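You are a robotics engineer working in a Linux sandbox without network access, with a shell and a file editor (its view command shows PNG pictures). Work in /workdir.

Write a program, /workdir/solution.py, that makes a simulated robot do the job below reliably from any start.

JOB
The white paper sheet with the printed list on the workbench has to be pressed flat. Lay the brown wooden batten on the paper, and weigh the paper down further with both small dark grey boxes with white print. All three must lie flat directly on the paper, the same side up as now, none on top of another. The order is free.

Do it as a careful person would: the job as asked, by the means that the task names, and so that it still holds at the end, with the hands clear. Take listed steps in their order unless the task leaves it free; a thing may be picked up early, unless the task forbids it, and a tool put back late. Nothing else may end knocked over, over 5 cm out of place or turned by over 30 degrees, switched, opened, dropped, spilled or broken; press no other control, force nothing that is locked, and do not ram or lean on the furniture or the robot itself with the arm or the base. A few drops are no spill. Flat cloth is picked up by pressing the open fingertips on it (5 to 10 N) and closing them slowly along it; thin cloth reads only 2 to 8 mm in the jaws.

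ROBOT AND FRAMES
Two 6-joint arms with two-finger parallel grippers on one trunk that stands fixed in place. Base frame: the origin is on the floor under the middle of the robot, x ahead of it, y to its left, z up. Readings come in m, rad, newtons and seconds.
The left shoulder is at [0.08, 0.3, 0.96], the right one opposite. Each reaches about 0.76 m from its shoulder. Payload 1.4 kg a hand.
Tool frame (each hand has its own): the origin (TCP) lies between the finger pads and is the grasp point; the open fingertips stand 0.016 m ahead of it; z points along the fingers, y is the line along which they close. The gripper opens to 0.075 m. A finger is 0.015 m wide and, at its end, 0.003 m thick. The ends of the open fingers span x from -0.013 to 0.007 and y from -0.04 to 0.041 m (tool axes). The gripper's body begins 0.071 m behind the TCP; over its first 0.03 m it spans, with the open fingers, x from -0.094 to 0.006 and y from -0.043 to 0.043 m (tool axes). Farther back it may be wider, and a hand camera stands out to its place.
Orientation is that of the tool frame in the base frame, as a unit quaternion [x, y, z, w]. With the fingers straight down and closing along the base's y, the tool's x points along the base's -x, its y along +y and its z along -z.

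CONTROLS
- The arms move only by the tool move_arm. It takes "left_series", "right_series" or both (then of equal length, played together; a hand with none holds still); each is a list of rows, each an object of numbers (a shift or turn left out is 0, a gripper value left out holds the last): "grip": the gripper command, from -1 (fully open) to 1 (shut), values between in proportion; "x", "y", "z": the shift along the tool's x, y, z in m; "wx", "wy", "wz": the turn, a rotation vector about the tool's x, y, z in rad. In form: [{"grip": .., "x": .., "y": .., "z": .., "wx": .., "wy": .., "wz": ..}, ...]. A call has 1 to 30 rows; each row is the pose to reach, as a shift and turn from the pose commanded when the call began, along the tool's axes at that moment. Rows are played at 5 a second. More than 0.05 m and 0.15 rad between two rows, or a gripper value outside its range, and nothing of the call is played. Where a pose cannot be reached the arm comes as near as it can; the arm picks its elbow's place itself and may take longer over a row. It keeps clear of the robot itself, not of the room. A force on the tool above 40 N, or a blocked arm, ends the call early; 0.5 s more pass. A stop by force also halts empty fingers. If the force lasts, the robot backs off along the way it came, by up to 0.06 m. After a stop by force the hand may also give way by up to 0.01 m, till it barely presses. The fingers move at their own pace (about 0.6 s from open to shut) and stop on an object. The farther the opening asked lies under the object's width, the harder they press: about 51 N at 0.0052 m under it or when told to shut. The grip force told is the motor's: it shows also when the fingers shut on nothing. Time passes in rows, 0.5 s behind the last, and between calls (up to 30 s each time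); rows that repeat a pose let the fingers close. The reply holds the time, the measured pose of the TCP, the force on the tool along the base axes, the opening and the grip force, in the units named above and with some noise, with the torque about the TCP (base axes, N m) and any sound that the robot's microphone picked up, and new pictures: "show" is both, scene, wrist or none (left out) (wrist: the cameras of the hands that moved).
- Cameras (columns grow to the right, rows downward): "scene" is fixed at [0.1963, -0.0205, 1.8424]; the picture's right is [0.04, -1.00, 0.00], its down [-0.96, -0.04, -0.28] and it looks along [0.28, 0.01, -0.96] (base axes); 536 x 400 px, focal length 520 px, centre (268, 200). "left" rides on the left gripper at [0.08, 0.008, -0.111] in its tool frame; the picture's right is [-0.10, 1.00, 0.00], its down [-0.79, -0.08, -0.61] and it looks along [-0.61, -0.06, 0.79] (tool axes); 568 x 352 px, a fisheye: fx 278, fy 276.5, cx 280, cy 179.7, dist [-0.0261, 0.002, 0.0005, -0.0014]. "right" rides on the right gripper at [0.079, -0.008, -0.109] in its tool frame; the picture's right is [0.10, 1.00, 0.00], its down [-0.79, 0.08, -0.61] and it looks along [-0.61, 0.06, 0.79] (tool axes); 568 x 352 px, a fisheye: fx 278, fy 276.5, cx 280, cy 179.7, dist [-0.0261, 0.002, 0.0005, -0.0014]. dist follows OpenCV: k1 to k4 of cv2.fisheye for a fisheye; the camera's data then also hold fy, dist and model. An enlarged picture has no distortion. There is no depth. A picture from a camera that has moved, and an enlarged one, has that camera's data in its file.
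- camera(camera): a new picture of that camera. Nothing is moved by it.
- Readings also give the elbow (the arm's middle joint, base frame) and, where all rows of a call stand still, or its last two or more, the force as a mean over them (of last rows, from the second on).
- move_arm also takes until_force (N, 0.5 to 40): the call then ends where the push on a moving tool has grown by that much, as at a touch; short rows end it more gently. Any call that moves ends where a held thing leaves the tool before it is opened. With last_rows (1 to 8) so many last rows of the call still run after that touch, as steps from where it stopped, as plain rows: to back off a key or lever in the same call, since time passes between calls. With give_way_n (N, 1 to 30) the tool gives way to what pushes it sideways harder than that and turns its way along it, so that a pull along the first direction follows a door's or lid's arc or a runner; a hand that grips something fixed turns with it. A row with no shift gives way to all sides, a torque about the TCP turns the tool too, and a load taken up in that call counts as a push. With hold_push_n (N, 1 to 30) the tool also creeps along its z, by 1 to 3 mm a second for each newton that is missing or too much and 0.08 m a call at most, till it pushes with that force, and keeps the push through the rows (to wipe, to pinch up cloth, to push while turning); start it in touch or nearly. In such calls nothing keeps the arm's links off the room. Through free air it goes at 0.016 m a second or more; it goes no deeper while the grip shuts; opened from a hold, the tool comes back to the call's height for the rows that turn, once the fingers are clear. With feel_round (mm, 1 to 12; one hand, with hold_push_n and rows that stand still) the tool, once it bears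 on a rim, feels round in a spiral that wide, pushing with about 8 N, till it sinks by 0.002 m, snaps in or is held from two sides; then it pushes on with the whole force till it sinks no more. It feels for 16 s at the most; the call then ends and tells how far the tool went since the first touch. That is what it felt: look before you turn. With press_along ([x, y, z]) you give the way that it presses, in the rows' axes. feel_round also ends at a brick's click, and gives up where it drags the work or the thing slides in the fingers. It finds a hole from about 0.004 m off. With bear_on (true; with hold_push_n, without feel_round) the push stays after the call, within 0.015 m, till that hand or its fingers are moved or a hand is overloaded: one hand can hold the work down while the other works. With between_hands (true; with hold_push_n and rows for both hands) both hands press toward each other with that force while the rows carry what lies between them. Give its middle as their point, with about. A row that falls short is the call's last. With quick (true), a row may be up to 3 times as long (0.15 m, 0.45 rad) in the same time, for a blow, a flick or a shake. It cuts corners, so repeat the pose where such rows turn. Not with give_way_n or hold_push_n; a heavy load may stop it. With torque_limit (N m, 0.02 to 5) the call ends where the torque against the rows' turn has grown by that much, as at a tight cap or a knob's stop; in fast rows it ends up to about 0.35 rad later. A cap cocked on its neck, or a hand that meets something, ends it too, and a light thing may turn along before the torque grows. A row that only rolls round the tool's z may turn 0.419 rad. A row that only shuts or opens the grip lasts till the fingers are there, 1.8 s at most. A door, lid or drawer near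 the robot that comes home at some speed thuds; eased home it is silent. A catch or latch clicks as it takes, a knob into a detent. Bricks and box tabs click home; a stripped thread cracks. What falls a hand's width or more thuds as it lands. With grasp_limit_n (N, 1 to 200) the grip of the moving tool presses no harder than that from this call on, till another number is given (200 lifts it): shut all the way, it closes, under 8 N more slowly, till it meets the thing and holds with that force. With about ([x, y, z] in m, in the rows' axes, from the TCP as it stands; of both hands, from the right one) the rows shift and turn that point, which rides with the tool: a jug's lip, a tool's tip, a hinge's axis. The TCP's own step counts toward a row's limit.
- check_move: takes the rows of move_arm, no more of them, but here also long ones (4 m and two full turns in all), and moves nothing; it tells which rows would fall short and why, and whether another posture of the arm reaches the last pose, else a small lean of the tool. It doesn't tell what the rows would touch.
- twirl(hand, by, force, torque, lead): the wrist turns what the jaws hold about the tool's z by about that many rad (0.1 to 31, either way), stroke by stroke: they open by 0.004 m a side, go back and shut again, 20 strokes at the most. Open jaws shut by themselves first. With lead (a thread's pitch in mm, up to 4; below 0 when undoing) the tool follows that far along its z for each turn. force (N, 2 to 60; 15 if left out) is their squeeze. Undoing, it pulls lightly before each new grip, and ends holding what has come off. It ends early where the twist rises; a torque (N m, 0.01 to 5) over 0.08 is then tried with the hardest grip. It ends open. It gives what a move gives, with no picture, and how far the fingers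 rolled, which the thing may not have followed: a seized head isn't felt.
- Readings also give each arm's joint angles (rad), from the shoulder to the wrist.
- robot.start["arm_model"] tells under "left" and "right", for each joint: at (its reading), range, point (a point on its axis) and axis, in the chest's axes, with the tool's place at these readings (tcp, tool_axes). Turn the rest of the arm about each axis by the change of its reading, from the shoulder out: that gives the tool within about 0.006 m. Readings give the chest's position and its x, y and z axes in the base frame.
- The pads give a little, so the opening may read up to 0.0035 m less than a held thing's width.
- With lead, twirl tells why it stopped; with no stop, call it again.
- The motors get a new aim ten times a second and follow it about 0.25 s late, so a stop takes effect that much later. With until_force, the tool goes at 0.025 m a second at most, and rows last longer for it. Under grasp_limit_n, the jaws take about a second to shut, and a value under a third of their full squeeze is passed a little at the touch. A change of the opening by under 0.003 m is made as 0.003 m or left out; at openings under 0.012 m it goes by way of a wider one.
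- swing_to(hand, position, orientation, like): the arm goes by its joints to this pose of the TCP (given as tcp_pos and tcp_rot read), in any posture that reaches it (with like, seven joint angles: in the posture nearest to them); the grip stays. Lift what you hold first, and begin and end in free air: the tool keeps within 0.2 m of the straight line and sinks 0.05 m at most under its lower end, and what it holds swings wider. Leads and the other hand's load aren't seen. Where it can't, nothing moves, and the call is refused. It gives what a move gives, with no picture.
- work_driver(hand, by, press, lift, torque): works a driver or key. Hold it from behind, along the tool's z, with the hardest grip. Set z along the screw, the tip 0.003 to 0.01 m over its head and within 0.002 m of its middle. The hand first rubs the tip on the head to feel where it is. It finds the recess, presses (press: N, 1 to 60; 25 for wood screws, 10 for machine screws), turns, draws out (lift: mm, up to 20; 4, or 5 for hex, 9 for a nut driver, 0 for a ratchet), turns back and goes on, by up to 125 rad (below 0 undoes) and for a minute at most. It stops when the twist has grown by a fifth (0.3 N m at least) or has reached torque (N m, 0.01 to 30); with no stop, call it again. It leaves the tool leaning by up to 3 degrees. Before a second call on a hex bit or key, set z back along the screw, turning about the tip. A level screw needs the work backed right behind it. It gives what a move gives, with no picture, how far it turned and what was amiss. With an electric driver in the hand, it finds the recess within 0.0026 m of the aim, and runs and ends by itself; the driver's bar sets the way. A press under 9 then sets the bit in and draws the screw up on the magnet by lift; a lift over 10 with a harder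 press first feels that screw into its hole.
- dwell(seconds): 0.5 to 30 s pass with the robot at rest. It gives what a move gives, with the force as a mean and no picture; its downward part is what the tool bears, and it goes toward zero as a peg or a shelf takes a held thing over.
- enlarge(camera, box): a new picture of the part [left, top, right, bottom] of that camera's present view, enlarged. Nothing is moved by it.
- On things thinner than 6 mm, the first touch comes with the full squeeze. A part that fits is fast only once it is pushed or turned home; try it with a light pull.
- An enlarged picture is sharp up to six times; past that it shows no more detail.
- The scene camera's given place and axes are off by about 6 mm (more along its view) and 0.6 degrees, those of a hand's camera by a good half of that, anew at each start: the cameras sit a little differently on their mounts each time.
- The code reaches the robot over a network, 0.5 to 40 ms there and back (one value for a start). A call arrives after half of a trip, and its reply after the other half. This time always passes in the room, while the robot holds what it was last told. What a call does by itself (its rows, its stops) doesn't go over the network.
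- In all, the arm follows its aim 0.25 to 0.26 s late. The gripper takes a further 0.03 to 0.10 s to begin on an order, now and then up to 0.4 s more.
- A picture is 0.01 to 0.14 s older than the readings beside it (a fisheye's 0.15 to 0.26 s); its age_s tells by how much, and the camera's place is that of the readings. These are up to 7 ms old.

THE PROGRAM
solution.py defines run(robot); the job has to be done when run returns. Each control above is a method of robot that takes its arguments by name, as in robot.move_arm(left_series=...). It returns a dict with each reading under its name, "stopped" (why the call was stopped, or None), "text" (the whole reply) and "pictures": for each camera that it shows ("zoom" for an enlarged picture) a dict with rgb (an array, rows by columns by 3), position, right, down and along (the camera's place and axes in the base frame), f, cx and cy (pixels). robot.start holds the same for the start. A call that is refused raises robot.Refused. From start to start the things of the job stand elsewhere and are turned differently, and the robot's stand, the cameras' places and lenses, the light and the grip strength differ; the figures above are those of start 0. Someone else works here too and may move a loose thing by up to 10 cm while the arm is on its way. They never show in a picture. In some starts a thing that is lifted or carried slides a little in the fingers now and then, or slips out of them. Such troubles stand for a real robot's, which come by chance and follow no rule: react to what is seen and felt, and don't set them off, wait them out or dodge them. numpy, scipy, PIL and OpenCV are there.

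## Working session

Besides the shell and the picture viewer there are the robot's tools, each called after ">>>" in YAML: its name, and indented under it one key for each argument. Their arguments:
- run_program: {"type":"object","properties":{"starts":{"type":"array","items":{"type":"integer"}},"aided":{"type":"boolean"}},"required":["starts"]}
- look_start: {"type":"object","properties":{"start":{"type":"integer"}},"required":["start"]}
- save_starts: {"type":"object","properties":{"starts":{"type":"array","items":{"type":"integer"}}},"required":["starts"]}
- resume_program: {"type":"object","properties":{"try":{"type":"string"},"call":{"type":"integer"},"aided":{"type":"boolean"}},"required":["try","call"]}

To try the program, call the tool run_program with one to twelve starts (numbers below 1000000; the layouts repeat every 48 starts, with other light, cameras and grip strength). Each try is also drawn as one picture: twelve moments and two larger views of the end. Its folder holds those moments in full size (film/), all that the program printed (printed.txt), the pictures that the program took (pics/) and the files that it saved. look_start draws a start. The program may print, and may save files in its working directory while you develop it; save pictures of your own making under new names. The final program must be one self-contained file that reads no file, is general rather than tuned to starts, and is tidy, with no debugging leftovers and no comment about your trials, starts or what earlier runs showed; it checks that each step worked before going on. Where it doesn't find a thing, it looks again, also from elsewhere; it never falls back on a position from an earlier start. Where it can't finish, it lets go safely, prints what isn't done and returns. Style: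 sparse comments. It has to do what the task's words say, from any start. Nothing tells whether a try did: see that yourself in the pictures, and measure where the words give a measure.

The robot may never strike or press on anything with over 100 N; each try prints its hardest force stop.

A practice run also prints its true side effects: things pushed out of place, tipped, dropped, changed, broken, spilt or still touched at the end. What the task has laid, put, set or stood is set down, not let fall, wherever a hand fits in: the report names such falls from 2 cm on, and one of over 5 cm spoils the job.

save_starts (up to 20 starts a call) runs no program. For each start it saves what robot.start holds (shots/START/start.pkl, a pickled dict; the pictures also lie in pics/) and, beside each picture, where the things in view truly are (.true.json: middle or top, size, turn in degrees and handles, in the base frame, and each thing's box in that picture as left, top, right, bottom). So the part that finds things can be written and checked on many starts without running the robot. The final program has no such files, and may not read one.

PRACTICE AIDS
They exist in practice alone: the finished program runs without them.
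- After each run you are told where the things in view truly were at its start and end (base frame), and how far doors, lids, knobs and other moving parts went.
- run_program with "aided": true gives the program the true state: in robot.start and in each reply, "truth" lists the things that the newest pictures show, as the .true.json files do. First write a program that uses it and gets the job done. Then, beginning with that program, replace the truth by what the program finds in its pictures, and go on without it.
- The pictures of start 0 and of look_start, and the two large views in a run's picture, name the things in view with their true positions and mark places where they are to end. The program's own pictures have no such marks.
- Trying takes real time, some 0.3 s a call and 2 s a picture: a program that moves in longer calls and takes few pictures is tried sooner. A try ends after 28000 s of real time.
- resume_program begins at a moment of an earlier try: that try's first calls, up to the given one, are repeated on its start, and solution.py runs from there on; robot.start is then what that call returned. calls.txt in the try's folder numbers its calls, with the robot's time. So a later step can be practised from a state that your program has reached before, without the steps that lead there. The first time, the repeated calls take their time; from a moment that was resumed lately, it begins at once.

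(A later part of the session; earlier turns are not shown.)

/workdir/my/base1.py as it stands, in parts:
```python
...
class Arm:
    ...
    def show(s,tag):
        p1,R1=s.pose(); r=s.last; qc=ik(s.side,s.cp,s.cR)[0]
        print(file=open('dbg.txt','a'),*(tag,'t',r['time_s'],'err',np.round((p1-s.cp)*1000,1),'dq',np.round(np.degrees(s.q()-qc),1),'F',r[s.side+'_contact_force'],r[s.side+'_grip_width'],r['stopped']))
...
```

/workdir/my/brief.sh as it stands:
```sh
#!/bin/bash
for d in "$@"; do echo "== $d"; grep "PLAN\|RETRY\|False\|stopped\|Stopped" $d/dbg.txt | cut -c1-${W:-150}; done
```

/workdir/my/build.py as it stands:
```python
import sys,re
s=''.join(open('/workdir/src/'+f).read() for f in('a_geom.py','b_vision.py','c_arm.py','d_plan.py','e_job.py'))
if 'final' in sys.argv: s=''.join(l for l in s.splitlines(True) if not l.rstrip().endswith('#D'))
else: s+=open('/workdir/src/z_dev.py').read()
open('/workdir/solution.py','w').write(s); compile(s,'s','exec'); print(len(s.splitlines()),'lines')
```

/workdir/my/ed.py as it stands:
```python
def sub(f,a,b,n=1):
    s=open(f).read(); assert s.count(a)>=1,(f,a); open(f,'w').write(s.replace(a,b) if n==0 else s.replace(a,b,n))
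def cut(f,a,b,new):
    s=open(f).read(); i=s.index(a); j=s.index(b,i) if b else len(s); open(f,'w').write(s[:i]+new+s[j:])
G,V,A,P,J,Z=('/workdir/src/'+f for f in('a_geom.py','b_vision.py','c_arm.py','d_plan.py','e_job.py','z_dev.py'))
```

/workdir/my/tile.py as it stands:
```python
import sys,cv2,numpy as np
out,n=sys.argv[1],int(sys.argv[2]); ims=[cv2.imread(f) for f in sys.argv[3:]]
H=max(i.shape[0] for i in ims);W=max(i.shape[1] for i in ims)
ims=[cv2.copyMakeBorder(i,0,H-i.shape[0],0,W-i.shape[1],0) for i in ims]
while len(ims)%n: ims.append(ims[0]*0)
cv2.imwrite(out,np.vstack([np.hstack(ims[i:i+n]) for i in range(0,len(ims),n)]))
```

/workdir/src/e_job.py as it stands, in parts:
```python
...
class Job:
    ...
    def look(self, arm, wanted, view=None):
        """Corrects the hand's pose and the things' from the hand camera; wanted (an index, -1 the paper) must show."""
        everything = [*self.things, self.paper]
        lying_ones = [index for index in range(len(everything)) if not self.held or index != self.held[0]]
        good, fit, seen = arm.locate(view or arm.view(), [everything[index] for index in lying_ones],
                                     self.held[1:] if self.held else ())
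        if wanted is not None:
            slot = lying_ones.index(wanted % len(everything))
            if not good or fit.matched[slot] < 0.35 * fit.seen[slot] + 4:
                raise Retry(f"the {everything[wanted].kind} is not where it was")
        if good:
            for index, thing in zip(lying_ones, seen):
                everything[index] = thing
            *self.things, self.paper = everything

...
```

```bash
cd /workdir; sed -n 40,95p src/d_plan.py; cat my/t_plan.py my/lib.py my/t_st.py; ls runs/012_start0 | head -80
```

```text
def release_opening(kind):
    return min(OPEN, 2 * HALF[kind][1] + 0.014)


def on_paper(thing, paper):
    beyond = np.abs(apply(inverse(paper.pose), corners_of(thing))[:, :2]).max(0) - HALF["paper"][:2]
    return beyond[0] < (0.022 if thing.kind == "batten" else 0.002) and beyond[1] < 0.002


def same_place(thing, other):
    return thing.kind == other.kind and distance_to(other.kind, other.pose, corners_of(thing)).max() < 0.005


def due(things, paper):
    """The indices of the things that don't lie on the paper, or not clear of the others."""
    def overlaps(thing):
        rim = apply(thing.pose, rim_of(thing.kind) * (1, 1, 0))
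        return any(distance_to(other.kind, other.pose, rim).min() < -0.005 for other in things if other is not thing)

    return [index for index, thing in enumerate(things) if not on_paper(thing, paper) or overlaps(thing)]


def nearest_contact(half, tip, edge):
    """The point of a rectangle that is nearest to a finger's edge, and the way there from the edge (complex numbers)."""
    corners = half[0] * np.array([1, 1, -1, -1]) + 1j * half[1] * np.array([1, -1, 1, -1])
    share = np.clip(((corners - tip[:, None]) / edge[:, None]).real, 0, 1)
    on_edge = tip[:, None] + np.pad(share, ((0, 0), (0, 1))) * edge[:, None]
    on_rim = on_edge.real.clip(-half[0], half[0]) + 1j * on_edge.imag.clip(-half[1], half[1])
    nearest = np.arange(len(tip)), np.abs(on_rim - on_edge).argmin(1)
    return on_rim[nearest], (on_rim - on_edge)[nearest] + 1e-12


def pushed(half, tip, edge, way, friction):
    """The shifts and turns (x, y, yaw) that a sliding rectangle has made after every fifth stride of a finger's edge."""
    middle, yaw, stages, gyration = 0 * tip, np.zeros(len(tip)), [], (half ** 2).sum()
    for stride in range(36):
        turn = np.exp(1j * yaw)
        point, gap = nearest_contact(half, (tip + stride * STRIDE * way - middle) / turn, edge / turn)
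        normal, lever = gap / np.abs(gap), 1j * point
        sticking = way / turn - lever * (way / turn * lever.conj()).real / (gyration + np.abs(point) ** 2)
        force = normal * np.exp(1j * np.angle(sticking / normal).clip(-friction, friction))
        spin = (force * lever.conj()).real / gyration
        amount = np.maximum(FINGER_RADIUS - np.abs(gap), 0) / ((force + spin * lever) / normal).real
        middle, yaw = middle + turn * force * amount, yaw + spin * amount
        if stride % 5 == 0:
            stages.append(np.column_stack([middle.real, middle.imag, yaw]))
    return np.stack(stages, 1)


def planar(steps):
    return pose_of(steps * (1, 1, 0)) @ about(2, steps[..., 2])


class Planner:
import lib
from lib import *
def draw(B,paper,things,im=None,col=(255,255,255)):
    if im is None:
        im=np.dstack([B.top*60]*3).astype(np.uint8); im[B.to_clutter==0]=(120,0,120)
        cv2.polylines(im,[cv2.convexHull(np.int32(cells_of(corners_of(paper))))],True,(200,200,200))
    for t in things: cv2.polylines(im,[cv2.convexHull(np.int32(cells_of(corners_of(t))))],True,col)
    return im
def sim(s,seed=0,noise=0.):
    rng=np.random.default_rng(seed); r=Fake(s); T=truth(s); B=true_bench(s,T); arms=[Arm(r,'left'),Arm(r,'right')]
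    paper=[t for t in T if t.kind=='paper'][0]; things=[t for t in T if t.kind=='box']+[t for t in T if t.kind=='batten']
    if noise:
        for a in arms: a.error[6:8]=rng.normal(size=2)*noise
    out=[]; im=draw(B,paper,things,col=(0,0,255)); t0=time.time()
    for k in range(int(os.environ.get("K",14))):
        if all(on_paper(t,paper) for t in things): break
        P=Planner(arms,B,paper,things,0); P.random=rng; m=P.next_move()
        if m is None: out.append('NONE'); break
        th=things[m.index]
        if isinstance(m,Carry):
            path=P.carry_path(m.arm,th.kind,m.hold,th.pose,m.target,P.others(m.index)); hgt=(path@inverse(m.hold))[:,2,3].max()-th.pose[2,3]
            new=m.target; out.append(f"{'C' if m.final else 'RELAY'}{m.index}{m.arm.side[0]}{np.degrees(np.arccos(-m.hold[2,2])):.0f}"+('^' if hgt>.03 else '')); col=(0,255,0) if m.final else (255,255,0)
        else:
            key=[k for k,v in LAST.items() if abs(v[3]-np.exp(1j*np.angle((m.tools[1]-m.tools[0])[:2,3]@(1,1j))))<1e-6][0]
            end,tip,edge,way,last=LAST[key]; n=rng.normal(size=2)*.002
            st=pushed(HALF[th.kind][:2],np.array([tip+n@(1,1j)]),np.array([edge]),np.array([way]),rng.uniform(.15,.45))[0,last]
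            new=th.pose@planar(st); tl=th.pose@m.tools; out.append(f"P{m.index}{m.arm.side[0]}{np.degrees(np.arccos(-tl[0,2,2])):.0f}"); col=(0,255,255)
            cv2.polylines(im,[np.int32(cells_of(apply(tl,np.array([[0,0,.016]]))[:,0]))],False,(255,128,0),2)
            cv2.polylines(im,[np.int32(cells_of(apply(tl[0],np.array([[0,0,.016],[0,0,-.03]]))))],False,(255,0,255),1)
        things[m.index]=Thing(th.kind,new); draw(B,paper,[things[m.index]],im,col)
    else: out.append('LOOP')
    print(s,' '.join(out),f'{time.time()-t0:.0f}s',flush=True)
    im=np.ascontiguousarray(im[50:320,90:410][::-1,::-1]); cv2.putText(im,str(s),(5,20),0,.7,(0,255,255),1); return im
if __name__=='__main__':
    lib.VERB=os.environ.get('V')
    ims=[sim(int(s),noise=float(os.environ.get('N',0))) for s in sys.argv[2:]]
    while len(ims)%5: ims.append(ims[0]*0)
    cv2.imwrite(sys.argv[1],np.vstack([np.hstack(ims[i:i+5]) for i in range(0,len(ims),5)]))
import pickle,json,sys,time,os,re
def log_line(*a):
    if VERB: print(*a)
def log_move(*a): pass
def log_fit(*a): pass
LAST={}
def log_push(end,tip,edge,way,last,cost): LAST[float(cost)]=(end,tip,edge,way,last)
VERB=False
exec(''.join(open('/workdir/src/'+f).read() for f in('a_geom.py','b_vision.py','c_arm.py','d_plan.py')))
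import vis0
np.set_printoptions(suppress=True,linewidth=200,precision=2)
def truth_list(tr): return [Thing(k,pose_of(c,R)) for k,c,R in vis0.truth_things(tr)]
def truth(s): return truth_list(json.load(open(f'/workdir/shots/{s}/pics/000_scene.true.json'))['things'])
class Fake:
    def __init__(s,n): s.start=pickle.load(open(f'/workdir/shots/{n}/start.pkl','rb'))
def true_bench(s,T):
    js=json.load(open(f'/workdir/shots/{s}/pics/000_scene.true.json'))['things']
    B=Bench(View(Fake(s).start['pictures']['scene'])); B.map_clutter(T)
    m=np.zeros(MAP_SHAPE,np.uint8)
    for t in js:
        if t['name']=='battery charger':
            P=pose_of(t['centre'])@about(2,np.radians(t['yaw'])); fill_hull(m,cells_of(apply(P,(np.array(t['size'])/2+.002)*np.array(list(itertools.product((-1,1),repeat=3))))))
    B.to_clutter=cv2.distanceTransform(1-m,cv2.DIST_L2,5)*CELL
    return B
from lib import *
for s in range(48):
    r=Fake(s); T=truth(s); B=true_bench(s,T); arms=[Arm(r,'left'),Arm(r,'right')]
    paper=[t for t in T if t.kind=='paper'][0]; things=[t for t in T if t.kind!='paper']
    P=Planner(arms,B,paper,things,0); out=[]
    for t in things:
        e=[P.efforts(a,t.kind,t.pose[None],[],OPEN).min() for a in arms]
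        if min(e)<1: continue
        o=[]
        for a in arms:
            d=t.pose[:2,3]-a.base[:2]-(0.02,0); dl=(np.degrees(yaw_of(t.pose)-np.arctan2(d[1],d[0]))+90)%180-90
            if np.hypot(*d)<.78:o.append(f"{a.side[0]} {np.hypot(*d):.3f} {dl:+.0f}")
        out.append(f"{t.kind[:3]}[{', '.join(o)}]")
    if out: print(s,*out)
calls.txt
dbg.txt
film
film.png
log.pkl
pics
printed.txt
solution.py
v001.jpg
v002.jpg
v003.jpg
v004.jpg
v005.jpg
v006.jpg
v007.jpg
v008.jpg
v009.jpg
v010.jpg
v011.jpg
v012.jpg
v013.jpg
v014.jpg
v015.jpg
v016.jpg
v017.jpg
v018.jpg
v019.jpg
v020.jpg
v021.jpg
v022.jpg
v023.jpg
v024.jpg
v025.jpg
v026.jpg
v027.jpg
v028.jpg
v029.jpg
v030.jpg
v031.jpg
v032.jpg
v033.jpg
v034.jpg
v035.jpg
v036.jpg
v037.jpg
v038.jpg
v039.jpg
v040.jpg
```

```bash
cd /workdir; grep -n "v3[0-6]\|over place\|carry h\|PLAN\|RETRY\|in hand" runs/012_start0/dbg.txt | cut -c1-220; python3 my/tile.py my/t.png 2 runs/012_start0/v03[0-3].jpg
```

```text
22:PLAN CARRY off [0. 0.] batten 2 right tilt 33 from [ 556.21 -153.07] 39 to [394.88 -56.34] 49 call 15
34:   in hand [ 1.24  0.6  -1.35] [-0.1   0.41 -0.19] [59.6] [60.6]
37:  carry height 25.0
39:   in hand [-0.15  0.06  0.25] [0.07 0.03 0.03] [59.61] [60.61]
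42:  over place [ 1.25 -0.97 26.31] [ 0.08 -0.48 -0.14]
44:   in hand [-0.37  0.04  0.26] [ 0.01  0.03 -0.06] [59.61] [60.61]
47:  over place [-0.22 -0.95 12.52] [ 0.17 -0.4   0.2 ]
62:PLAN PUSH at [ 40. -18.] box 0 left tilt 43 from [566.28  39.47] 77 to [561.27   6.97] 56 call 35
84:PLAN CARRY off [0. 0.] box 0 right tilt 45 from [557.02  14.96] 61 to [496.22 -77.43] 49 call 48
94:   in hand [ 1.34  0.54 -0.86] [-0.04 -0.07  0.52] [38.] [54.]
97:  carry height 25.0
119:RETRY stopped in row 10 (right hand): the held thing left the tool; the commanded pose is now the measured one
129:PLAN CARRY off [0. 0.] box 0 right tilt 39 from [532.57 -15.18] 56 to [496.19 -77.54] 49 call 63
139:   in hand [ 2.09  0.51 -2.2 ] [ 0.27 -6.63  0.18] [44.] [61.]
142:  carry height 25.0
144:   in hand [-0.81  0.03  0.85] [-0.1   6.35 -0.  ] [47.] [57.]
147:  over place [-2.2   3.11 21.4 ] [-5.03  4.29  0.33]
149:   in hand [0.22 0.01 0.14] [-0.22  0.54  0.12] [45.] [58.]
152:  over place [-0.45 -0.59  9.7 ] [-0.35  0.89 -0.14]
167:PLAN PUSH at [40. 18.] box 0 right tilt 36 from [ 623.52 -231.24] 98 to [ 631.13 -281.23] 131 call 83
174:RETRY the box is not where it was
185:PLAN PUSH at [40. 18.] box 0 right tilt 36 from [ 593.97 -287.98] 98 to [ 601.32 -338.01] 130 call 93
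205:PLAN CARRY off [0. 0.] box 0 right tilt 50 from [ 613.68 -335.25] 120 to [ 414.97 -154.04] 139 call 106
207:   look v30 True err [-9.91 -0.21  2.64] [ 1.05 -0.73  0.58] change [ 1.55  1.69 -2.43] [0.75 0.32 0.18] [68.  0.  0.  0.] [79.  0.  0.  0.]
210:   look v31 True err [-9.51  1.11  2.85] [ 0.93 -0.85  0.79] change [-0.02  1.72 -0.3 ] [ 0.01 -0.06  0.16] [61.  0.  0.  0.] [79.  0.  0.  0.]
217:   in hand [-0.54  0.21  0.38] [0.06 1.02 0.16] [32.] [44.]
218:   look v32 False err [-9.21  0.74  3.2 ] [ 0.82 -0.91  0.83] change [0. 0. 0.] [ 0.  0. -0.] [0. 0. 0.] [0. 0. 0.]
220:  carry height 25.0
222:   in hand [-0.37  0.02 -0.1 ] [-0.03 -0.36  0.01] [42.] [44.]
223:   look v33 True err [-10.85   1.34   3.17] [ 0.74 -1.18  0.79] change [ 0.27 -1.63  0.91] [-0.48 -0.84  0.05] [32. 79.  0.] [55. 79.  0.]
225:RETRY the paper is not where it was
237: survey v34 [('box', [613.0, -333.0], 120.2), ('box', [496.0, -77.0], 49.6), ('batten', [395.0, -56.0], 49.1), ('paper', [434.0, -90.0], 49.0)]
240:PLAN CARRY off [0. 0.] box 0 right tilt 50 from [ 612.61 -333.27] 120 to [ 430.48 -152.96] -131 call 131
242:   look v35 True err [-9.67  0.4   2.29] [ 0.87 -0.95  0.66] change [ 0.39  0.45 -0.94] [ 0.55  0.47 -0.13] [73.  0.  0.  0.] [79.  0.  0.  0.]
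245:   look v36 True err [-9.05  1.96  3.18] [ 0.88 -0.91  0.84] change [0.11 1.84 0.34] [0.12 0.09 0.13] [65.  0.  0.  0.] [80.  0.  0.  0.]
250:   in hand [-2.    0.57 -1.8 ] [ 0.07 -8.53  0.34] [33.] [54.]
253:  carry height 25.0
255:   in hand [-2.87  0.05 -1.74] [ 0.04  4.45 -0.03] [46.] [48.]
258:  over place [ 2.98 -8.95 23.56] [-3.58  3.23 -0.39]
260:   in hand [0.07 0.03 0.06] [-0.01  0.03  0.  ] [44.] [48.]
263:  over place [-2.16 -1.05 10.87] [-0.46  0.55  0.01]
```

View /workdir/my/t.png

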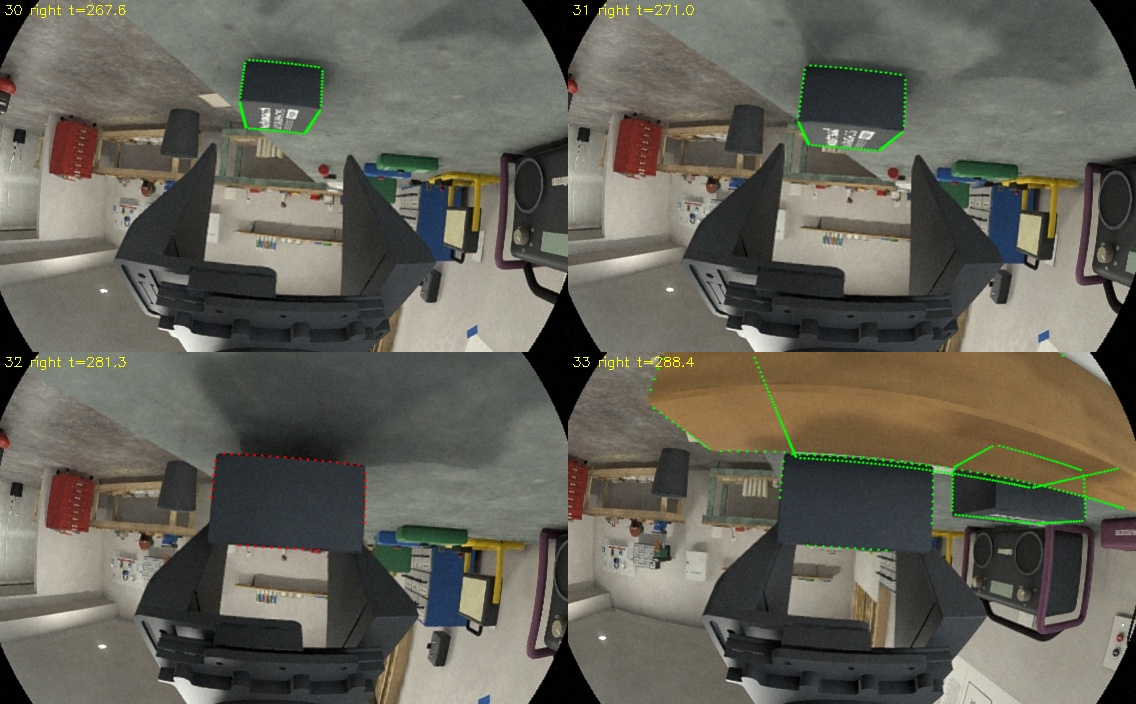

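```bash
cd /workdir/my; cat > /tmp/e.py <<'E'
from ed import *
sub(J,'''"""Corrects the hand's pose and the things' from the hand camera; wanted (an index, -1 the paper) must show."""''','''"""Corrects the hand's pose and the things' from the hand camera; wanted (an index, -1 the paper) must be there."""''')
sub(J,'''            if not good or fit.matched[slot] < 0.35 * fit.seen[slot] + 4:''','''            if fit.seen[slot] > 15 and (not good or fit.matched[slot] < 0.35 * fit.seen[slot] + 4):''')
E
PYTHONPATH=. python3 /tmp/e.py; cd ..; python3 my/build.py
```

```text
1337 lines
```

>>> run_program:
  starts: [3,5,7,8]
  aided: true

```text
start 3: the program ran to its end; ended at 231 s after 91 calls; force stops 0; side effects: none; picture: runs/015_start3/film.png
truly, at the start (base frame, m): rough batten middle [0.628, -0.076, 0.895], turned -141.0 degrees; punch list middle [0.437, -0.086, 0.881], its own corners [[0.311, -0.109, 0.88], [0.432, -0.214, 0.88], [0.563, -0.063, 0.88], [0.442, 0.042, 0.88]], 100% lying open; one-inch brad box middle [0.707, -0.137, 0.897], turned -43.0 degrees; one-inch brad box middle [0.571, 0.052, 0.897], turned 47.0 degrees; battery charger middle [0.735, 0.156, 0.904], turned -45.0 degrees
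truly, at the end (base frame, m): rough batten middle [0.395, -0.056, 0.895], turned -131.0 degrees; punch list middle [0.437, -0.086, 0.88], its own corners [[0.311, -0.109, 0.88], [0.432, -0.214, 0.88], [0.563, -0.063, 0.88], [0.442, 0.042, 0.88]], 100% lying open; one-inch brad box middle [0.417, -0.148, 0.897], turned -41.0 degrees; one-inch brad box middle [0.5, -0.074, 0.897], turned 49.0 degrees
truly, parts that move: radio volume knob turns from 0 (shut) to 240 (open) degrees: 0 at the start, 0 to 0 on the way, 0 at the end; radio tuning knob turns from 0 (shut) to 240 (open) degrees: 60 at the start, 60 to 60 on the way, 60 at the end; radio aerial turns from 0 (shut) to 90 (open) degrees: -0 at the start, -0 to -0 on the way, -0 at the end; outlet reset button slides from 0 (shut) to 3 (open) mm: -0 at the start, -0 to -0 on the way, -0 at the end; outlet test button slides from 0 (shut) to 3 (open) mm: -0 at the start, -0 to -0 on the way, -0 at the end
The batten and both boxes lie on the paper.

start 5: the program ran to its end; ended at 307 s after 130 calls; force stops 0; side effects: none; picture: runs/015_start5/film.png
truly, at the start (base frame, m): rough batten middle [0.639, -0.06, 0.895], turned -65.0 degrees; punch list middle [0.402, 0.02, 0.881], its own corners [[0.276, -0.003, 0.88], [0.396, -0.108, 0.88], [0.528, 0.043, 0.88], [0.407, 0.148, 0.88]], 100% lying open; one-inch brad box middle [0.63, -0.23, 0.897], turned -20.0 degrees; one-inch brad box middle [0.541, 0.207, 0.897], turned 92.0 degrees; battery charger middle [0.7, 0.262, 0.904], turned -45.0 degrees
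truly, at the end (base frame, m): rough batten middle [0.44, -0.014, 0.895], turned 49.0 degrees; punch list middle [0.402, 0.02, 0.88], its own corners [[0.276, -0.003, 0.88], [0.397, -0.108, 0.88], [0.528, 0.043, 0.88], [0.408, 0.148, 0.88]], 100% lying open; one-inch brad box middle [0.339, 0.007, 0.897], turned 49.0 degrees; one-inch brad box middle [0.422, 0.083, 0.897], turned 139.0 degrees; battery charger middle [0.7, 0.262, 0.904], turned -45.0 degrees
truly, parts that move: radio volume knob turns from 0 (shut) to 240 (open) degrees: 0 at the start, 0 to 0 on the way, 0 at the end; radio tuning knob turns from 0 (shut) to 240 (open) degrees: 60 at the start, 60 to 60 on the way, 60 at the end; moisture meter button slides from 0 (shut) to 3 (open) mm: -0 at the start, -0 to -0 on the way, -0 at the end; outlet reset button slides from 0 (shut) to 3 (open) mm: -0 at the start, -0 to -0 on the way, -0 at the end; outlet test button slides from 0 (shut) to 3 (open) mm: -0 at the start, -0 to -0 on the way, -0 at the end; radio aerial turns from 0 (shut) to 90 (open) degrees: -0 at the start, -0 to -0 on the way, -0 at the end
Trying anew: stopped in row 16 (right hand): the held thing left the tool; the commanded pose is now the measured one
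Trying anew: stopped in row 13 (right hand): the held thing left the tool; the commanded pose is now the measured one
The batten and both boxes lie on the paper.

start 7: the program ran to its end; ended at 382 s after 143 calls; force stops 0; side effects: none; picture: runs/015_start7/film.png
truly, at the start (base frame, m): rough batten middle [0.542, 0.023, 0.895], turned -133.0 degrees; punch list middle [0.402, 0.091, 0.881], its own corners [[0.276, 0.067, 0.88], [0.396, -0.037, 0.88], [0.528, 0.114, 0.88], [0.407, 0.218, 0.88]], 100% lying open; one-inch brad box middle [0.679, -0.17, 0.897], turned 104.0 degrees; one-inch brad box middle [0.626, 0.211, 0.897], turned -91.0 degrees; battery charger middle [0.7, 0.332, 0.904], turned -45.0 degrees
truly, at the end (base frame, m): rough batten middle [0.363, 0.126, 0.895], turned -131.0 degrees; punch list middle [0.402, 0.091, 0.88], its own corners [[0.276, 0.068, 0.88], [0.396, -0.037, 0.88], [0.528, 0.114, 0.88], [0.407, 0.218, 0.88]], 100% lying open; one-inch brad box middle [0.399, 0.025, 0.897], turned -131.0 degrees; one-inch brad box middle [0.464, 0.102, 0.897], turned 49.0 degrees; battery charger middle [0.7, 0.332, 0.904], turned -45.0 degrees
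truly, parts that move: radio volume knob turns from 0 (shut) to 240 (open) degrees: 0 at the start, 0 to 0 on the way, 0 at the end; outlet reset button slides from 0 (shut) to 3 (open) mm: -0 at the start, -0 to -0 on the way, -0 at the end; outlet test button slides from 0 (shut) to 3 (open) mm: -0 at the start, -0 to -0 on the way, -0 at the end; radio aerial turns from 0 (shut) to 90 (open) degrees: -0 at the start, -0 to -0 on the way, -0 at the end; radio tuning knob turns from 0 (shut) to 240 (open) degrees: 60 at the start, 60 to 60 on the way, 60 at the end; moisture meter button slides from 0 (shut) to 3 (open) mm: -0 at the start, -0 to -0 on the way, -0 at the end; laser measure button slides from 0 (shut) to 3 (open) mm: -0 at the start, -0 to -0 on the way, -0 at the end
Trying anew: stopped in row 10 (left hand): the held thing left the tool; the commanded pose is now the measured one
The batten and both boxes lie on the paper.

start 8: the program ran to its end; ended at 297 s after 120 calls; force stops 0; side effects: none; picture: runs/015_start8/film.png
truly, at the start (base frame, m): rough batten middle [0.614, -0.023, 0.895], turned -125.0 degrees; punch list middle [0.402, 0.02, 0.881], its own corners [[0.276, -0.003, 0.88], [0.396, -0.108, 0.88], [0.528, 0.043, 0.88], [0.407, 0.148, 0.88]], 100% lying open; one-inch brad box middle [0.636, -0.231, 0.897], turned 80.0 degrees; one-inch brad box middle [0.507, 0.265, 0.897], turned -124.0 degrees; battery charger middle [0.7, 0.262, 0.904], turned -45.0 degrees
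truly, at the end (base frame, m): rough batten middle [0.36, 0.054, 0.895], turned -130.0 degrees; punch list middle [0.402, 0.02, 0.88], its own corners [[0.276, -0.003, 0.88], [0.396, -0.108, 0.88], [0.528, 0.043, 0.88], [0.407, 0.148, 0.88]], 100% lying open; one-inch brad box middle [0.463, 0.031, 0.897], turned 49.0 degrees; one-inch brad box middle [0.381, -0.045, 0.897], turned 139.0 degrees; battery charger middle [0.7, 0.262, 0.904], turned -45.0 degrees
truly, parts that move: radio volume knob turns from 0 (shut) to 240 (open) degrees: 0 at the start, 0 to 0 on the way, 0 at the end; outlet reset button slides from 0 (shut) to 3 (open) mm: -0 at the start, -0 to -0 on the way, -0 at the end; outlet test button slides from 0 (shut) to 3 (open) mm: -0 at the start, -0 to -0 on the way, -0 at the end; radio tuning knob turns from 0 (shut) to 240 (open) degrees: 60 at the start, 60 to 60 on the way, 60 at the end; radio aerial turns from 0 (shut) to 90 (open) degrees: -0 at the start, -0 to -0 on the way, -0 at the end; moisture meter button slides from 0 (shut) to 3 (open) mm: -0 at the start, -0 to -0 on the way, -0 at the end
Trying anew: the box is not where it was
The batten and both boxes lie on the paper.
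```

```bash
cd /workdir; my/brief.sh runs/015_*; grep -h "at start\|at end" runs/015_*/dbg.txt; grep -B12 -A3 RETRY runs/015_start5/dbg.txt | cut -c1-200 | grep -v truth
```

```text
== runs/015_start3
PLAN 15 CARRY off 30 batten right tilt 39 slack 34 (632,-71,39) -> (401,-47,49) got (398,-49,49)
PLAN 35 PUSH tip 26-63j way 105 len 105 box right tilt 68 slack 31 (713,-129,138) -> (702,-191,3) got (712,-199,168)
   look v16 False err [ 0.97  5.03 -5.85] [-0.35  2.03  0.61] change [ 0. -0.  0.] [ 0.  0. -0.] [0. 0. 0.] [0. 0. 0.]
PLAN 48 CARRY off 10 box right tilt 50 slack 18 (712,-199,168) -> (421,-144,139) got (419,-141,138)
PLAN 71 CARRY off 10 box right tilt 45 slack 37 (575,59,47) -> (502,-68,49) got (504,-68,49)
== runs/015_start5
stopped in row 16 (right hand): the held thing left the tool; the commanded pose is now the measured one
RETRY stopped in row 16 (right hand): the held thing left the tool; the commanded pose is now the measured one
PLAN 15 CARRY off 10 box right tilt 39 slack 40 (615,-233,160) -> (322,4,49) got (524,204,93)
PLAN 30 CARRY off 0 box right tilt 39 slack 59 (568,-199,171) -> (324,4,49) got (324,3,49)
PLAN 50 CARRY off 0 box left tilt 33 slack 31 (524,204,93) -> (405,81,139) got (407,80,139)
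   look v23 False err [-13.11   5.11  -9.66] [1.14 2.59 0.16] change [ 0. -0.  0.] [-0. -0.  0.] [0. 0. 0.] [0. 0. 0.]
PLAN 73 RELAY off 55 batten left tilt 55 slack 26 (622,-62,115) -> (538,-155,169) got (541,-161,170)
   look v28 False err [-20.19   4.38   7.47] [-1.74 -3.23  5.65] change [0. 0. 0.] [ 0.  0. -0.] [0. 0. 0.] [0. 0. 0.]
stopped in row 13 (right hand): the held thing left the tool; the commanded pose is now the measured one
RETRY stopped in row 13 (right hand): the held thing left the tool; the commanded pose is now the measured one
PLAN 94 CARRY off 0 batten right tilt 33 slack 50 (541,-161,170) -> (425,-17,49) got (500,-110,10)
PLAN 109 CARRY off 0 batten right tilt 25 slack 44 (500,-110,10) -> (425,-17,49) got (425,-17,50)
== runs/015_start7
PLAN 15 PUSH tip 13-69j way 91 len 90 box left tilt 48 slack 30 (621,228,89) -> (549,216,114) got (562,223,108)
PLAN 26 CARRY off 0 batten right tilt 39 slack 42 (538,38,47) -> (358,138,49) got (358,140,50)
stopped in row 10 (left hand): the held thing left the tool; the commanded pose is now the measured one
RETRY stopped in row 10 (left hand): the held thing left the tool; the commanded pose is now the measured one
PLAN 46 CARRY off 0 box left tilt 45 slack 40 (562,223,108) -> (459,118,49) got (555,218,114)
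PLAN 62 CARRY off 0 box left tilt 33 slack 39 (555,218,114) -> (459,118,49) got (460,117,49)
PLAN 86 PUSH tip -49-53j way 2 len 105 box right tilt 68 slack 40 (677,-155,103) -> (637,-83,135) got (638,-85,119)
PLAN 99 PUSH tip 40-47j way 108 len 105 box left tilt 57 slack 51 (638,-85,119) -> (610,-145,163) got (625,-132,136)
PLAN 113 PUSH tip 14-65j way 80 len 60 box right tilt 48 slack 29 (625,-132,136) -> (601,-159,162) got (602,-153,160)
   look v35 False err [-7.94 13.84  1.01] [-2.27  0.85  5.86] change [0. 0. 0.] [-0. -0. -0.] [0. 0. 0.] [0. 0. 0.]
PLAN 124 CARRY off 10 box right tilt 39 slack 40 (602,-153,160) -> (394,42,49) got (394,39,52)
== runs/015_start8
   look v7 False err [ 0.13 -5.55  0.64] [0.08 0.41 1.98] change [0. 0. 0.] [ 0. -0. -0.] [0. 0. 0.] [0. 0. 0.]
PLAN 15 CARRY off 0 box left tilt 15 slack 52 (508,261,59) -> (384,-49,139) got (382,-49,139)
PLAN 37 CARRY off 0 batten right tilt 50 slack 17 (616,-29,54) -> (365,48,49) got (362,50,50)
   look v18 False err [-11.32  -8.17   9.73] [-3.37 -5.21  0.44] change [ 0.  0. -0.] [-0.  0. -0.] [9. 0. 0. 0.] [67.  0.  0.  0.]
RETRY the box is not where it was
PLAN 58 PUSH tip -42-48j way 73 len 105 box right tilt 57 slack 33 (638,-237,81) -> (591,-192,37) got (685,-199,79)
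PLAN 68 PUSH tip -28-68j way 59 len 105 box right tilt 68 slack 13 (685,-199,79) -> (642,-132,47) got (643,-129,65)
PLAN 83 PUSH tip 24-67j way 118 len 75 box right tilt 57 slack 23 (643,-129,65) -> (601,-116,39) got (589,-118,33)
PLAN 100 CARRY off 0 box right tilt 39 slack 37 (589,-118,33) -> (466,27,49) got (464,27,48)
  at start [-0.79 -0.4  -0.89]
  at end [1.05 7.11 2.09]
  at start [ 0.36  0.37 -0.13]
  at end [14.35  2.3  17.66]
  at start [ 0.33 -2.06  0.41]
  at end [ 5.22 -7.66  1.34]
  at start [0.51 0.07 0.44]
  at end [ 0.46  0.79 -0.36]
  at start [ 1.33 -1.18  1.86]
  at end [ 9.64  9.15 14.47]
  at start [ 0.63 -1.47 -1.45]
  at end [ 3.14 -6.79  0.71]
  at start [ 4.12 -2.17  9.49]
  at end [10.   -0.59 14.14]
right_tcp_pos: [0.5717, -0.1819, 0.9326]
right_tcp_rot: [0.09, 0.934, -0.003, 0.345]
right_contact_force: [-6.5, -3.1, -2.1]
right_ft_torque: [0.02, -0.07, 0.09]
right_grip_width: 0.0275
right_grip_force: 0.0
right_joint angles: [0.272, 0.555, 0.0, 1.412, 0.508, 1.812, 0.379]
right_elbow: [0.2131, -0.257, 1.184]
right joints allow a turn about the tool's z of: [1.571, -2.443]
chest position: [-0.0001, -0.0, 0.9601]
chest axes: [[1.0, 0.0, 0.0], [0.0, 1.0, 0.0], [0.0, 0.0, 1.0]]
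stopped in row 16 (right hand): the held thing left the tool; the commanded pose is now the measured one
RETRY stopped in row 16 (right hand): the held thing left the tool; the commanded pose is now the measured one
     mv 26 62.5 [-0.63 -0.26  0.5 ] dq [ 0.   -0.42  0.66 -0.58 -0.03 -0.25] trim [-0.    0.21 -0.33  0.29  0.01  0.13] F [2.6, 0.0, -0.4] 0.0
     mv 27 67.7 [ 2.84 -0.68  1.78] dq [-0.04  0.2  -0.53 -0.17  0.06 -0.04] trim [ 0.02  0.11 -0.07  0.38 -0.02  0.15] F [5.0, 1.5, 2.3] 0.0747
   fit box 0.82 0.79
--
right_tcp_pos: [0.5056, -0.0914, 0.928]
right_tcp_rot: [-0.118, 0.956, 0.056, 0.262]
right_contact_force: [-1.5, -1.2, -2.3]
right_ft_torque: [0.04, -0.05, 0.02]
right_grip_width: 0.0177
right_grip_force: 0.1
right_joint angles: [0.442, 0.538, 0.0, 1.395, 0.672, 1.628, 0.182]
right_elbow: [0.2, -0.2339, 1.1871]
right joints allow a turn about the tool's z of: [1.92, -2.269]
chest position: [-0.0001, -0.0, 0.9601]
chest axes: [[1.0, 0.0, 0.0], [0.0, 1.0, 0.0], [0.0, 0.0, 1.0]]
stopped in row 13 (right hand): the held thing left the tool; the commanded pose is now the measured one
RETRY stopped in row 13 (right hand): the held thing left the tool; the commanded pose is now the measured one
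     mv 105 255.3 [0.96 0.24 0.02] dq [-0.05 -0.    0.1  -0.35 -0.02  0.19] trim [ 0.02  0.   -0.05  0.17  0.01 -0.1 ] F [4.4, 2.0, -0.3] 0.0
     mv 106 259.8 [ 0.67 -0.17  2.28] dq [ 0.01  0.08 -0.58  0.38  0.01 -0.13] trim [ 0.02 -0.04  0.24 -0.02  0.01 -0.03] F [2.4, 0.3, 1.3] 0.0747
   fit box 0.71 0.95
```

View /workdir/runs/015_start7/film.png

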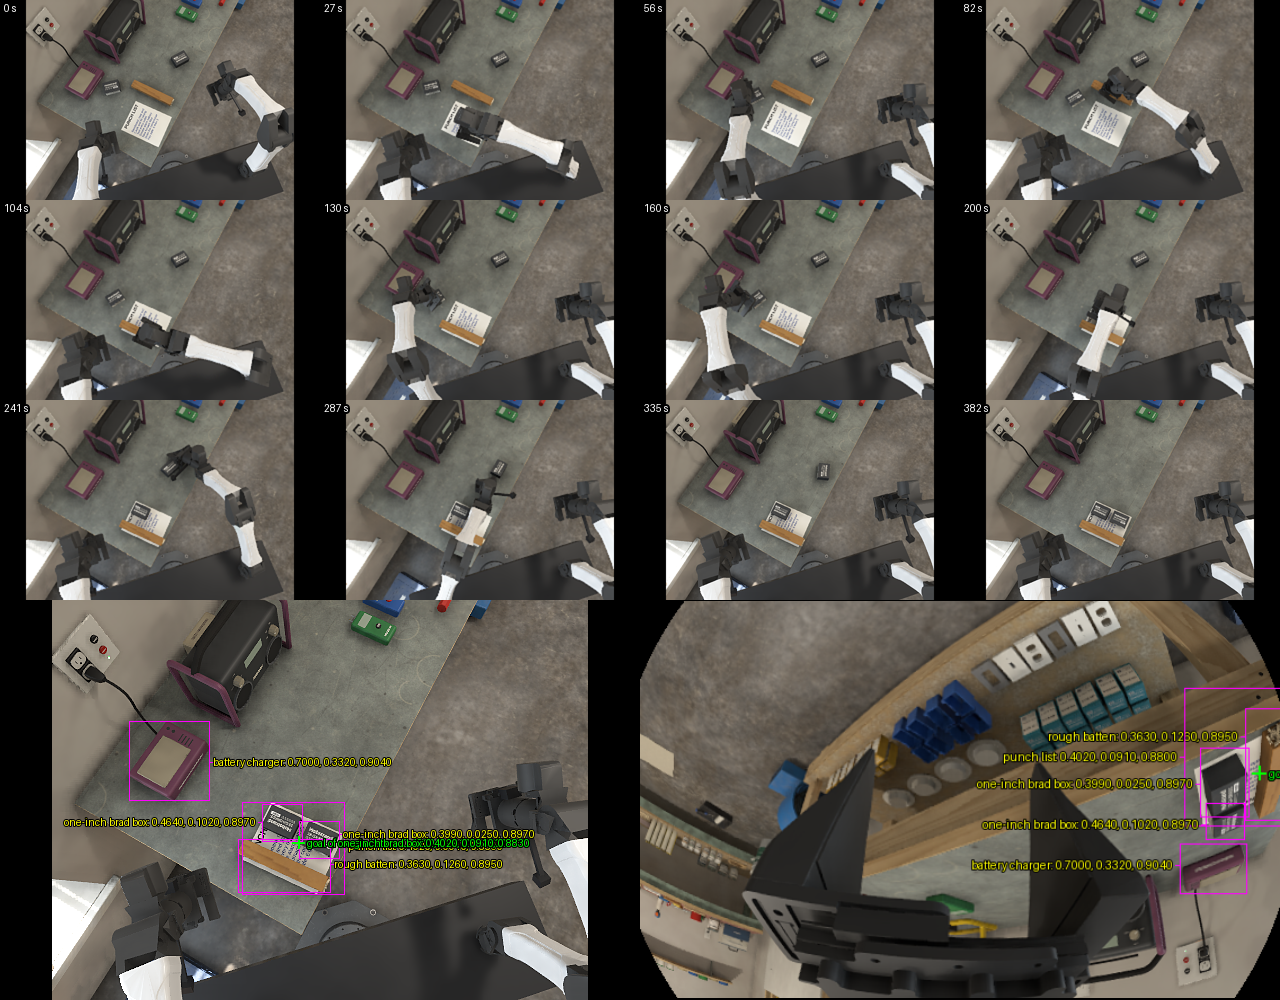

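```bash
cd /workdir; grep -h -B4 -A1 "at end" runs/015_start7/dbg.txt runs/015_start8/dbg.txt | grep -v truth | cut -c1-200
```

```text
     mv 20 51.0 [ 0.36  0.37 -0.13] dq [-0.02 -0.22  0.64 -0.75 -0.05 -0.38] trim [-0.08  0.08 -0.36 -0.11 -0.1   0.09] F [-8.0, 0.3, -1.2] 0.0
  at start [ 0.36  0.37 -0.13]
     mv 21 56.3 [14.35  2.3  17.66] dq [-0.34 -0.34 -1.09 -2.57  0.26 -0.09] trim [-0.08  0.08 -0.36 -0.11 -0.1   0.09] F [6.3, -0.2, 1.8] 0.0
  at end [14.35  2.3  17.66]
     mv 22 59.2 [3.3  2.1  2.53] dq [-0.12  0.1  -0.29 -0.52  0.49  0.02] trim [-0.02  0.03 -0.22  0.15 -0.35  0.08] F [5.5, -0.5, 0.4] 0.0
--
     mv 92 235.1 [ 0.33 -2.06  0.41] dq [-0.14 -0.11  0.12 -0.07  0.15 -0.2 ] trim [ 0.12 -0.1   0.34 -0.6  -0.32  0.26] F [-14.0, -0.6, 0.7] 0.0
  at start [ 0.33 -2.06  0.41]
     mv 93 241.3 [ 5.22 -7.66  1.34] dq [-0.59  0.34 -0.63 -0.28  0.58 -0.2 ] trim [ 0.12 -0.1   0.34 -0.6  -0.32  0.26] F [7.9, -0.9, -2.2] 0.0
  at end [ 5.22 -7.66  1.34]
     mv 94 244.0 [ 1.02 -0.12 -2.25] dq [-0.06  0.48 -0.29 -0.21 -0.17 -0.17] trim [ 0.14 -0.34  0.49 -0.5  -0.24  0.34] F [5.3, 1.4, -1.2] 0.0
--
     mv 105 280.0 [ 0.03 -1.23  2.14] dq [ 0.1  -0.06 -0.26  0.2   0.02  0.12] trim [-0.1  -0.07 -0.18 -0.05 -0.09 -0.01] F [-1.1, 0.5, 0.4] 0.0
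     mv 106 280.9 [0.51 0.07 0.44] dq [-0.03  0.06 -0.18  0.07 -0.04  0.03] trim [-0.09 -0.1  -0.1  -0.08 -0.08 -0.03] F [-4.4, 1.6, 2.1] 0.0
  at start [0.51 0.07 0.44]
     mv 107 287.1 [ 0.46  0.79 -0.36] dq [-0.08 -0.    0.14 -0.23  0.01 -0.21] trim [-0.09 -0.1  -0.1  -0.08 -0.08 -0.03] F [4.9, -3.0, -1.4] 0.0
  at end [ 0.46  0.79 -0.36]
     mv 108 289.8 [1.77 0.27 1.52] dq [-0.17  0.05 -0.11 -0.35 -0.17 -0.  ] trim [-0.   -0.12 -0.05  0.1   0.01 -0.02] F [4.1, -2.7, -0.3] 0.0
--
     mv 118 322.1 [ 1.33 -1.18  1.86] dq [-0.2   0.09 -0.51  0.29 -0.24 -0.11] trim [ 0.09 -0.51  0.68 -0.42 -0.35  0.31] F [-7.6, -2.7, -0.7] 0.0
  at start [ 1.33 -1.18  1.86]
     mv 119 326.1 [ 9.64  9.15 14.47] dq [ 0.36 -0.17 -0.95 -2.3  -0.7  -0.03] trim [ 0.09 -0.51  0.68 -0.42 -0.35  0.31] F [6.1, 3.2, 0.5] 0.0
  at end [ 9.64  9.15 14.47]
     mv 120 328.8 [1.89 0.61 1.05] dq [-0.05  0.18 -0.33 -0.18 -0.07  0.31] trim [ 0.11 -0.61  0.84 -0.33 -0.31  0.15] F [3.6, 1.3, 0.0] 0.0
--
     mv 75 186.0 [0.38 1.18 4.29] dq [ 0.12 -0.54  0.54 -0.66  0.12  0.01] trim [ 0.05  0.18 -0.05 -0.14 -0.06  0.  ] F [-0.4, -1.6, 1.8] 0.0
     mv 76 186.9 [ 0.63 -1.47 -1.45] dq [-0.14  0.66 -1.23  0.95 -0.12  0.01] trim [ 0.08  0.02  0.25 -0.37 -0.04  0.  ] F [-10.4, 1.6, 2.2] 0.0
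  at start [ 0.63 -1.47 -1.45]
     mv 77 193.1 [ 3.14 -6.79  0.71] dq [-0.43  0.03  0.25 -0.98  0.93  0.34] trim [ 0.08  0.02  0.25 -0.37 -0.04  0.  ] F [5.2, -2.0, -1.4] 0.0
  at end [ 3.14 -6.79  0.71]
     mv 78 195.8 [ 0.57  0.21 -0.28] dq [-0.09  0.36 -0.09 -0.7  -0.54 -0.12] trim [ 0.13 -0.15  0.3  -0.02  0.23  0.06] F [4.6, 0.2, -1.4] 0.0
--
     mv 92 233.4 [ 3.6  -1.97 10.07] dq [-0.21 -0.51 -0.12 -1.03 -0.08  0.03] trim [0.38 0.63 0.18 1.02 0.14 0.03] F [0.7, -1.0, 3.5] 0.0
     mv 93 234.6 [ 4.12 -2.17  9.49] dq [-0.18 -0.36 -0.4  -0.75  0.2   0.19] trim [ 0.44  0.75  0.32  1.28  0.07 -0.04] F [-7.0, -3.2, 2.7] 0.0
  at start [ 4.12 -2.17  9.49]
     mv 94 239.5 [10.   -0.59 14.14] dq [-0.05 -0.02 -1.05 -1.99  0.49  0.9 ] trim [ 0.44  0.75  0.32  1.28  0.07 -0.04] F [5.3, -1.8, 2.0] 0.0
  at end [10.   -0.59 14.14]
     mv 95 242.5 [ -3.11   3.7  -11.91] dq [ 0.46  0.99 -0.08  0.94  0.24 -0.04] trim [ 0.21  0.26  0.36  0.81 -0.05 -0.02] F [4.4, 1.0, -1.1] 0.0
```

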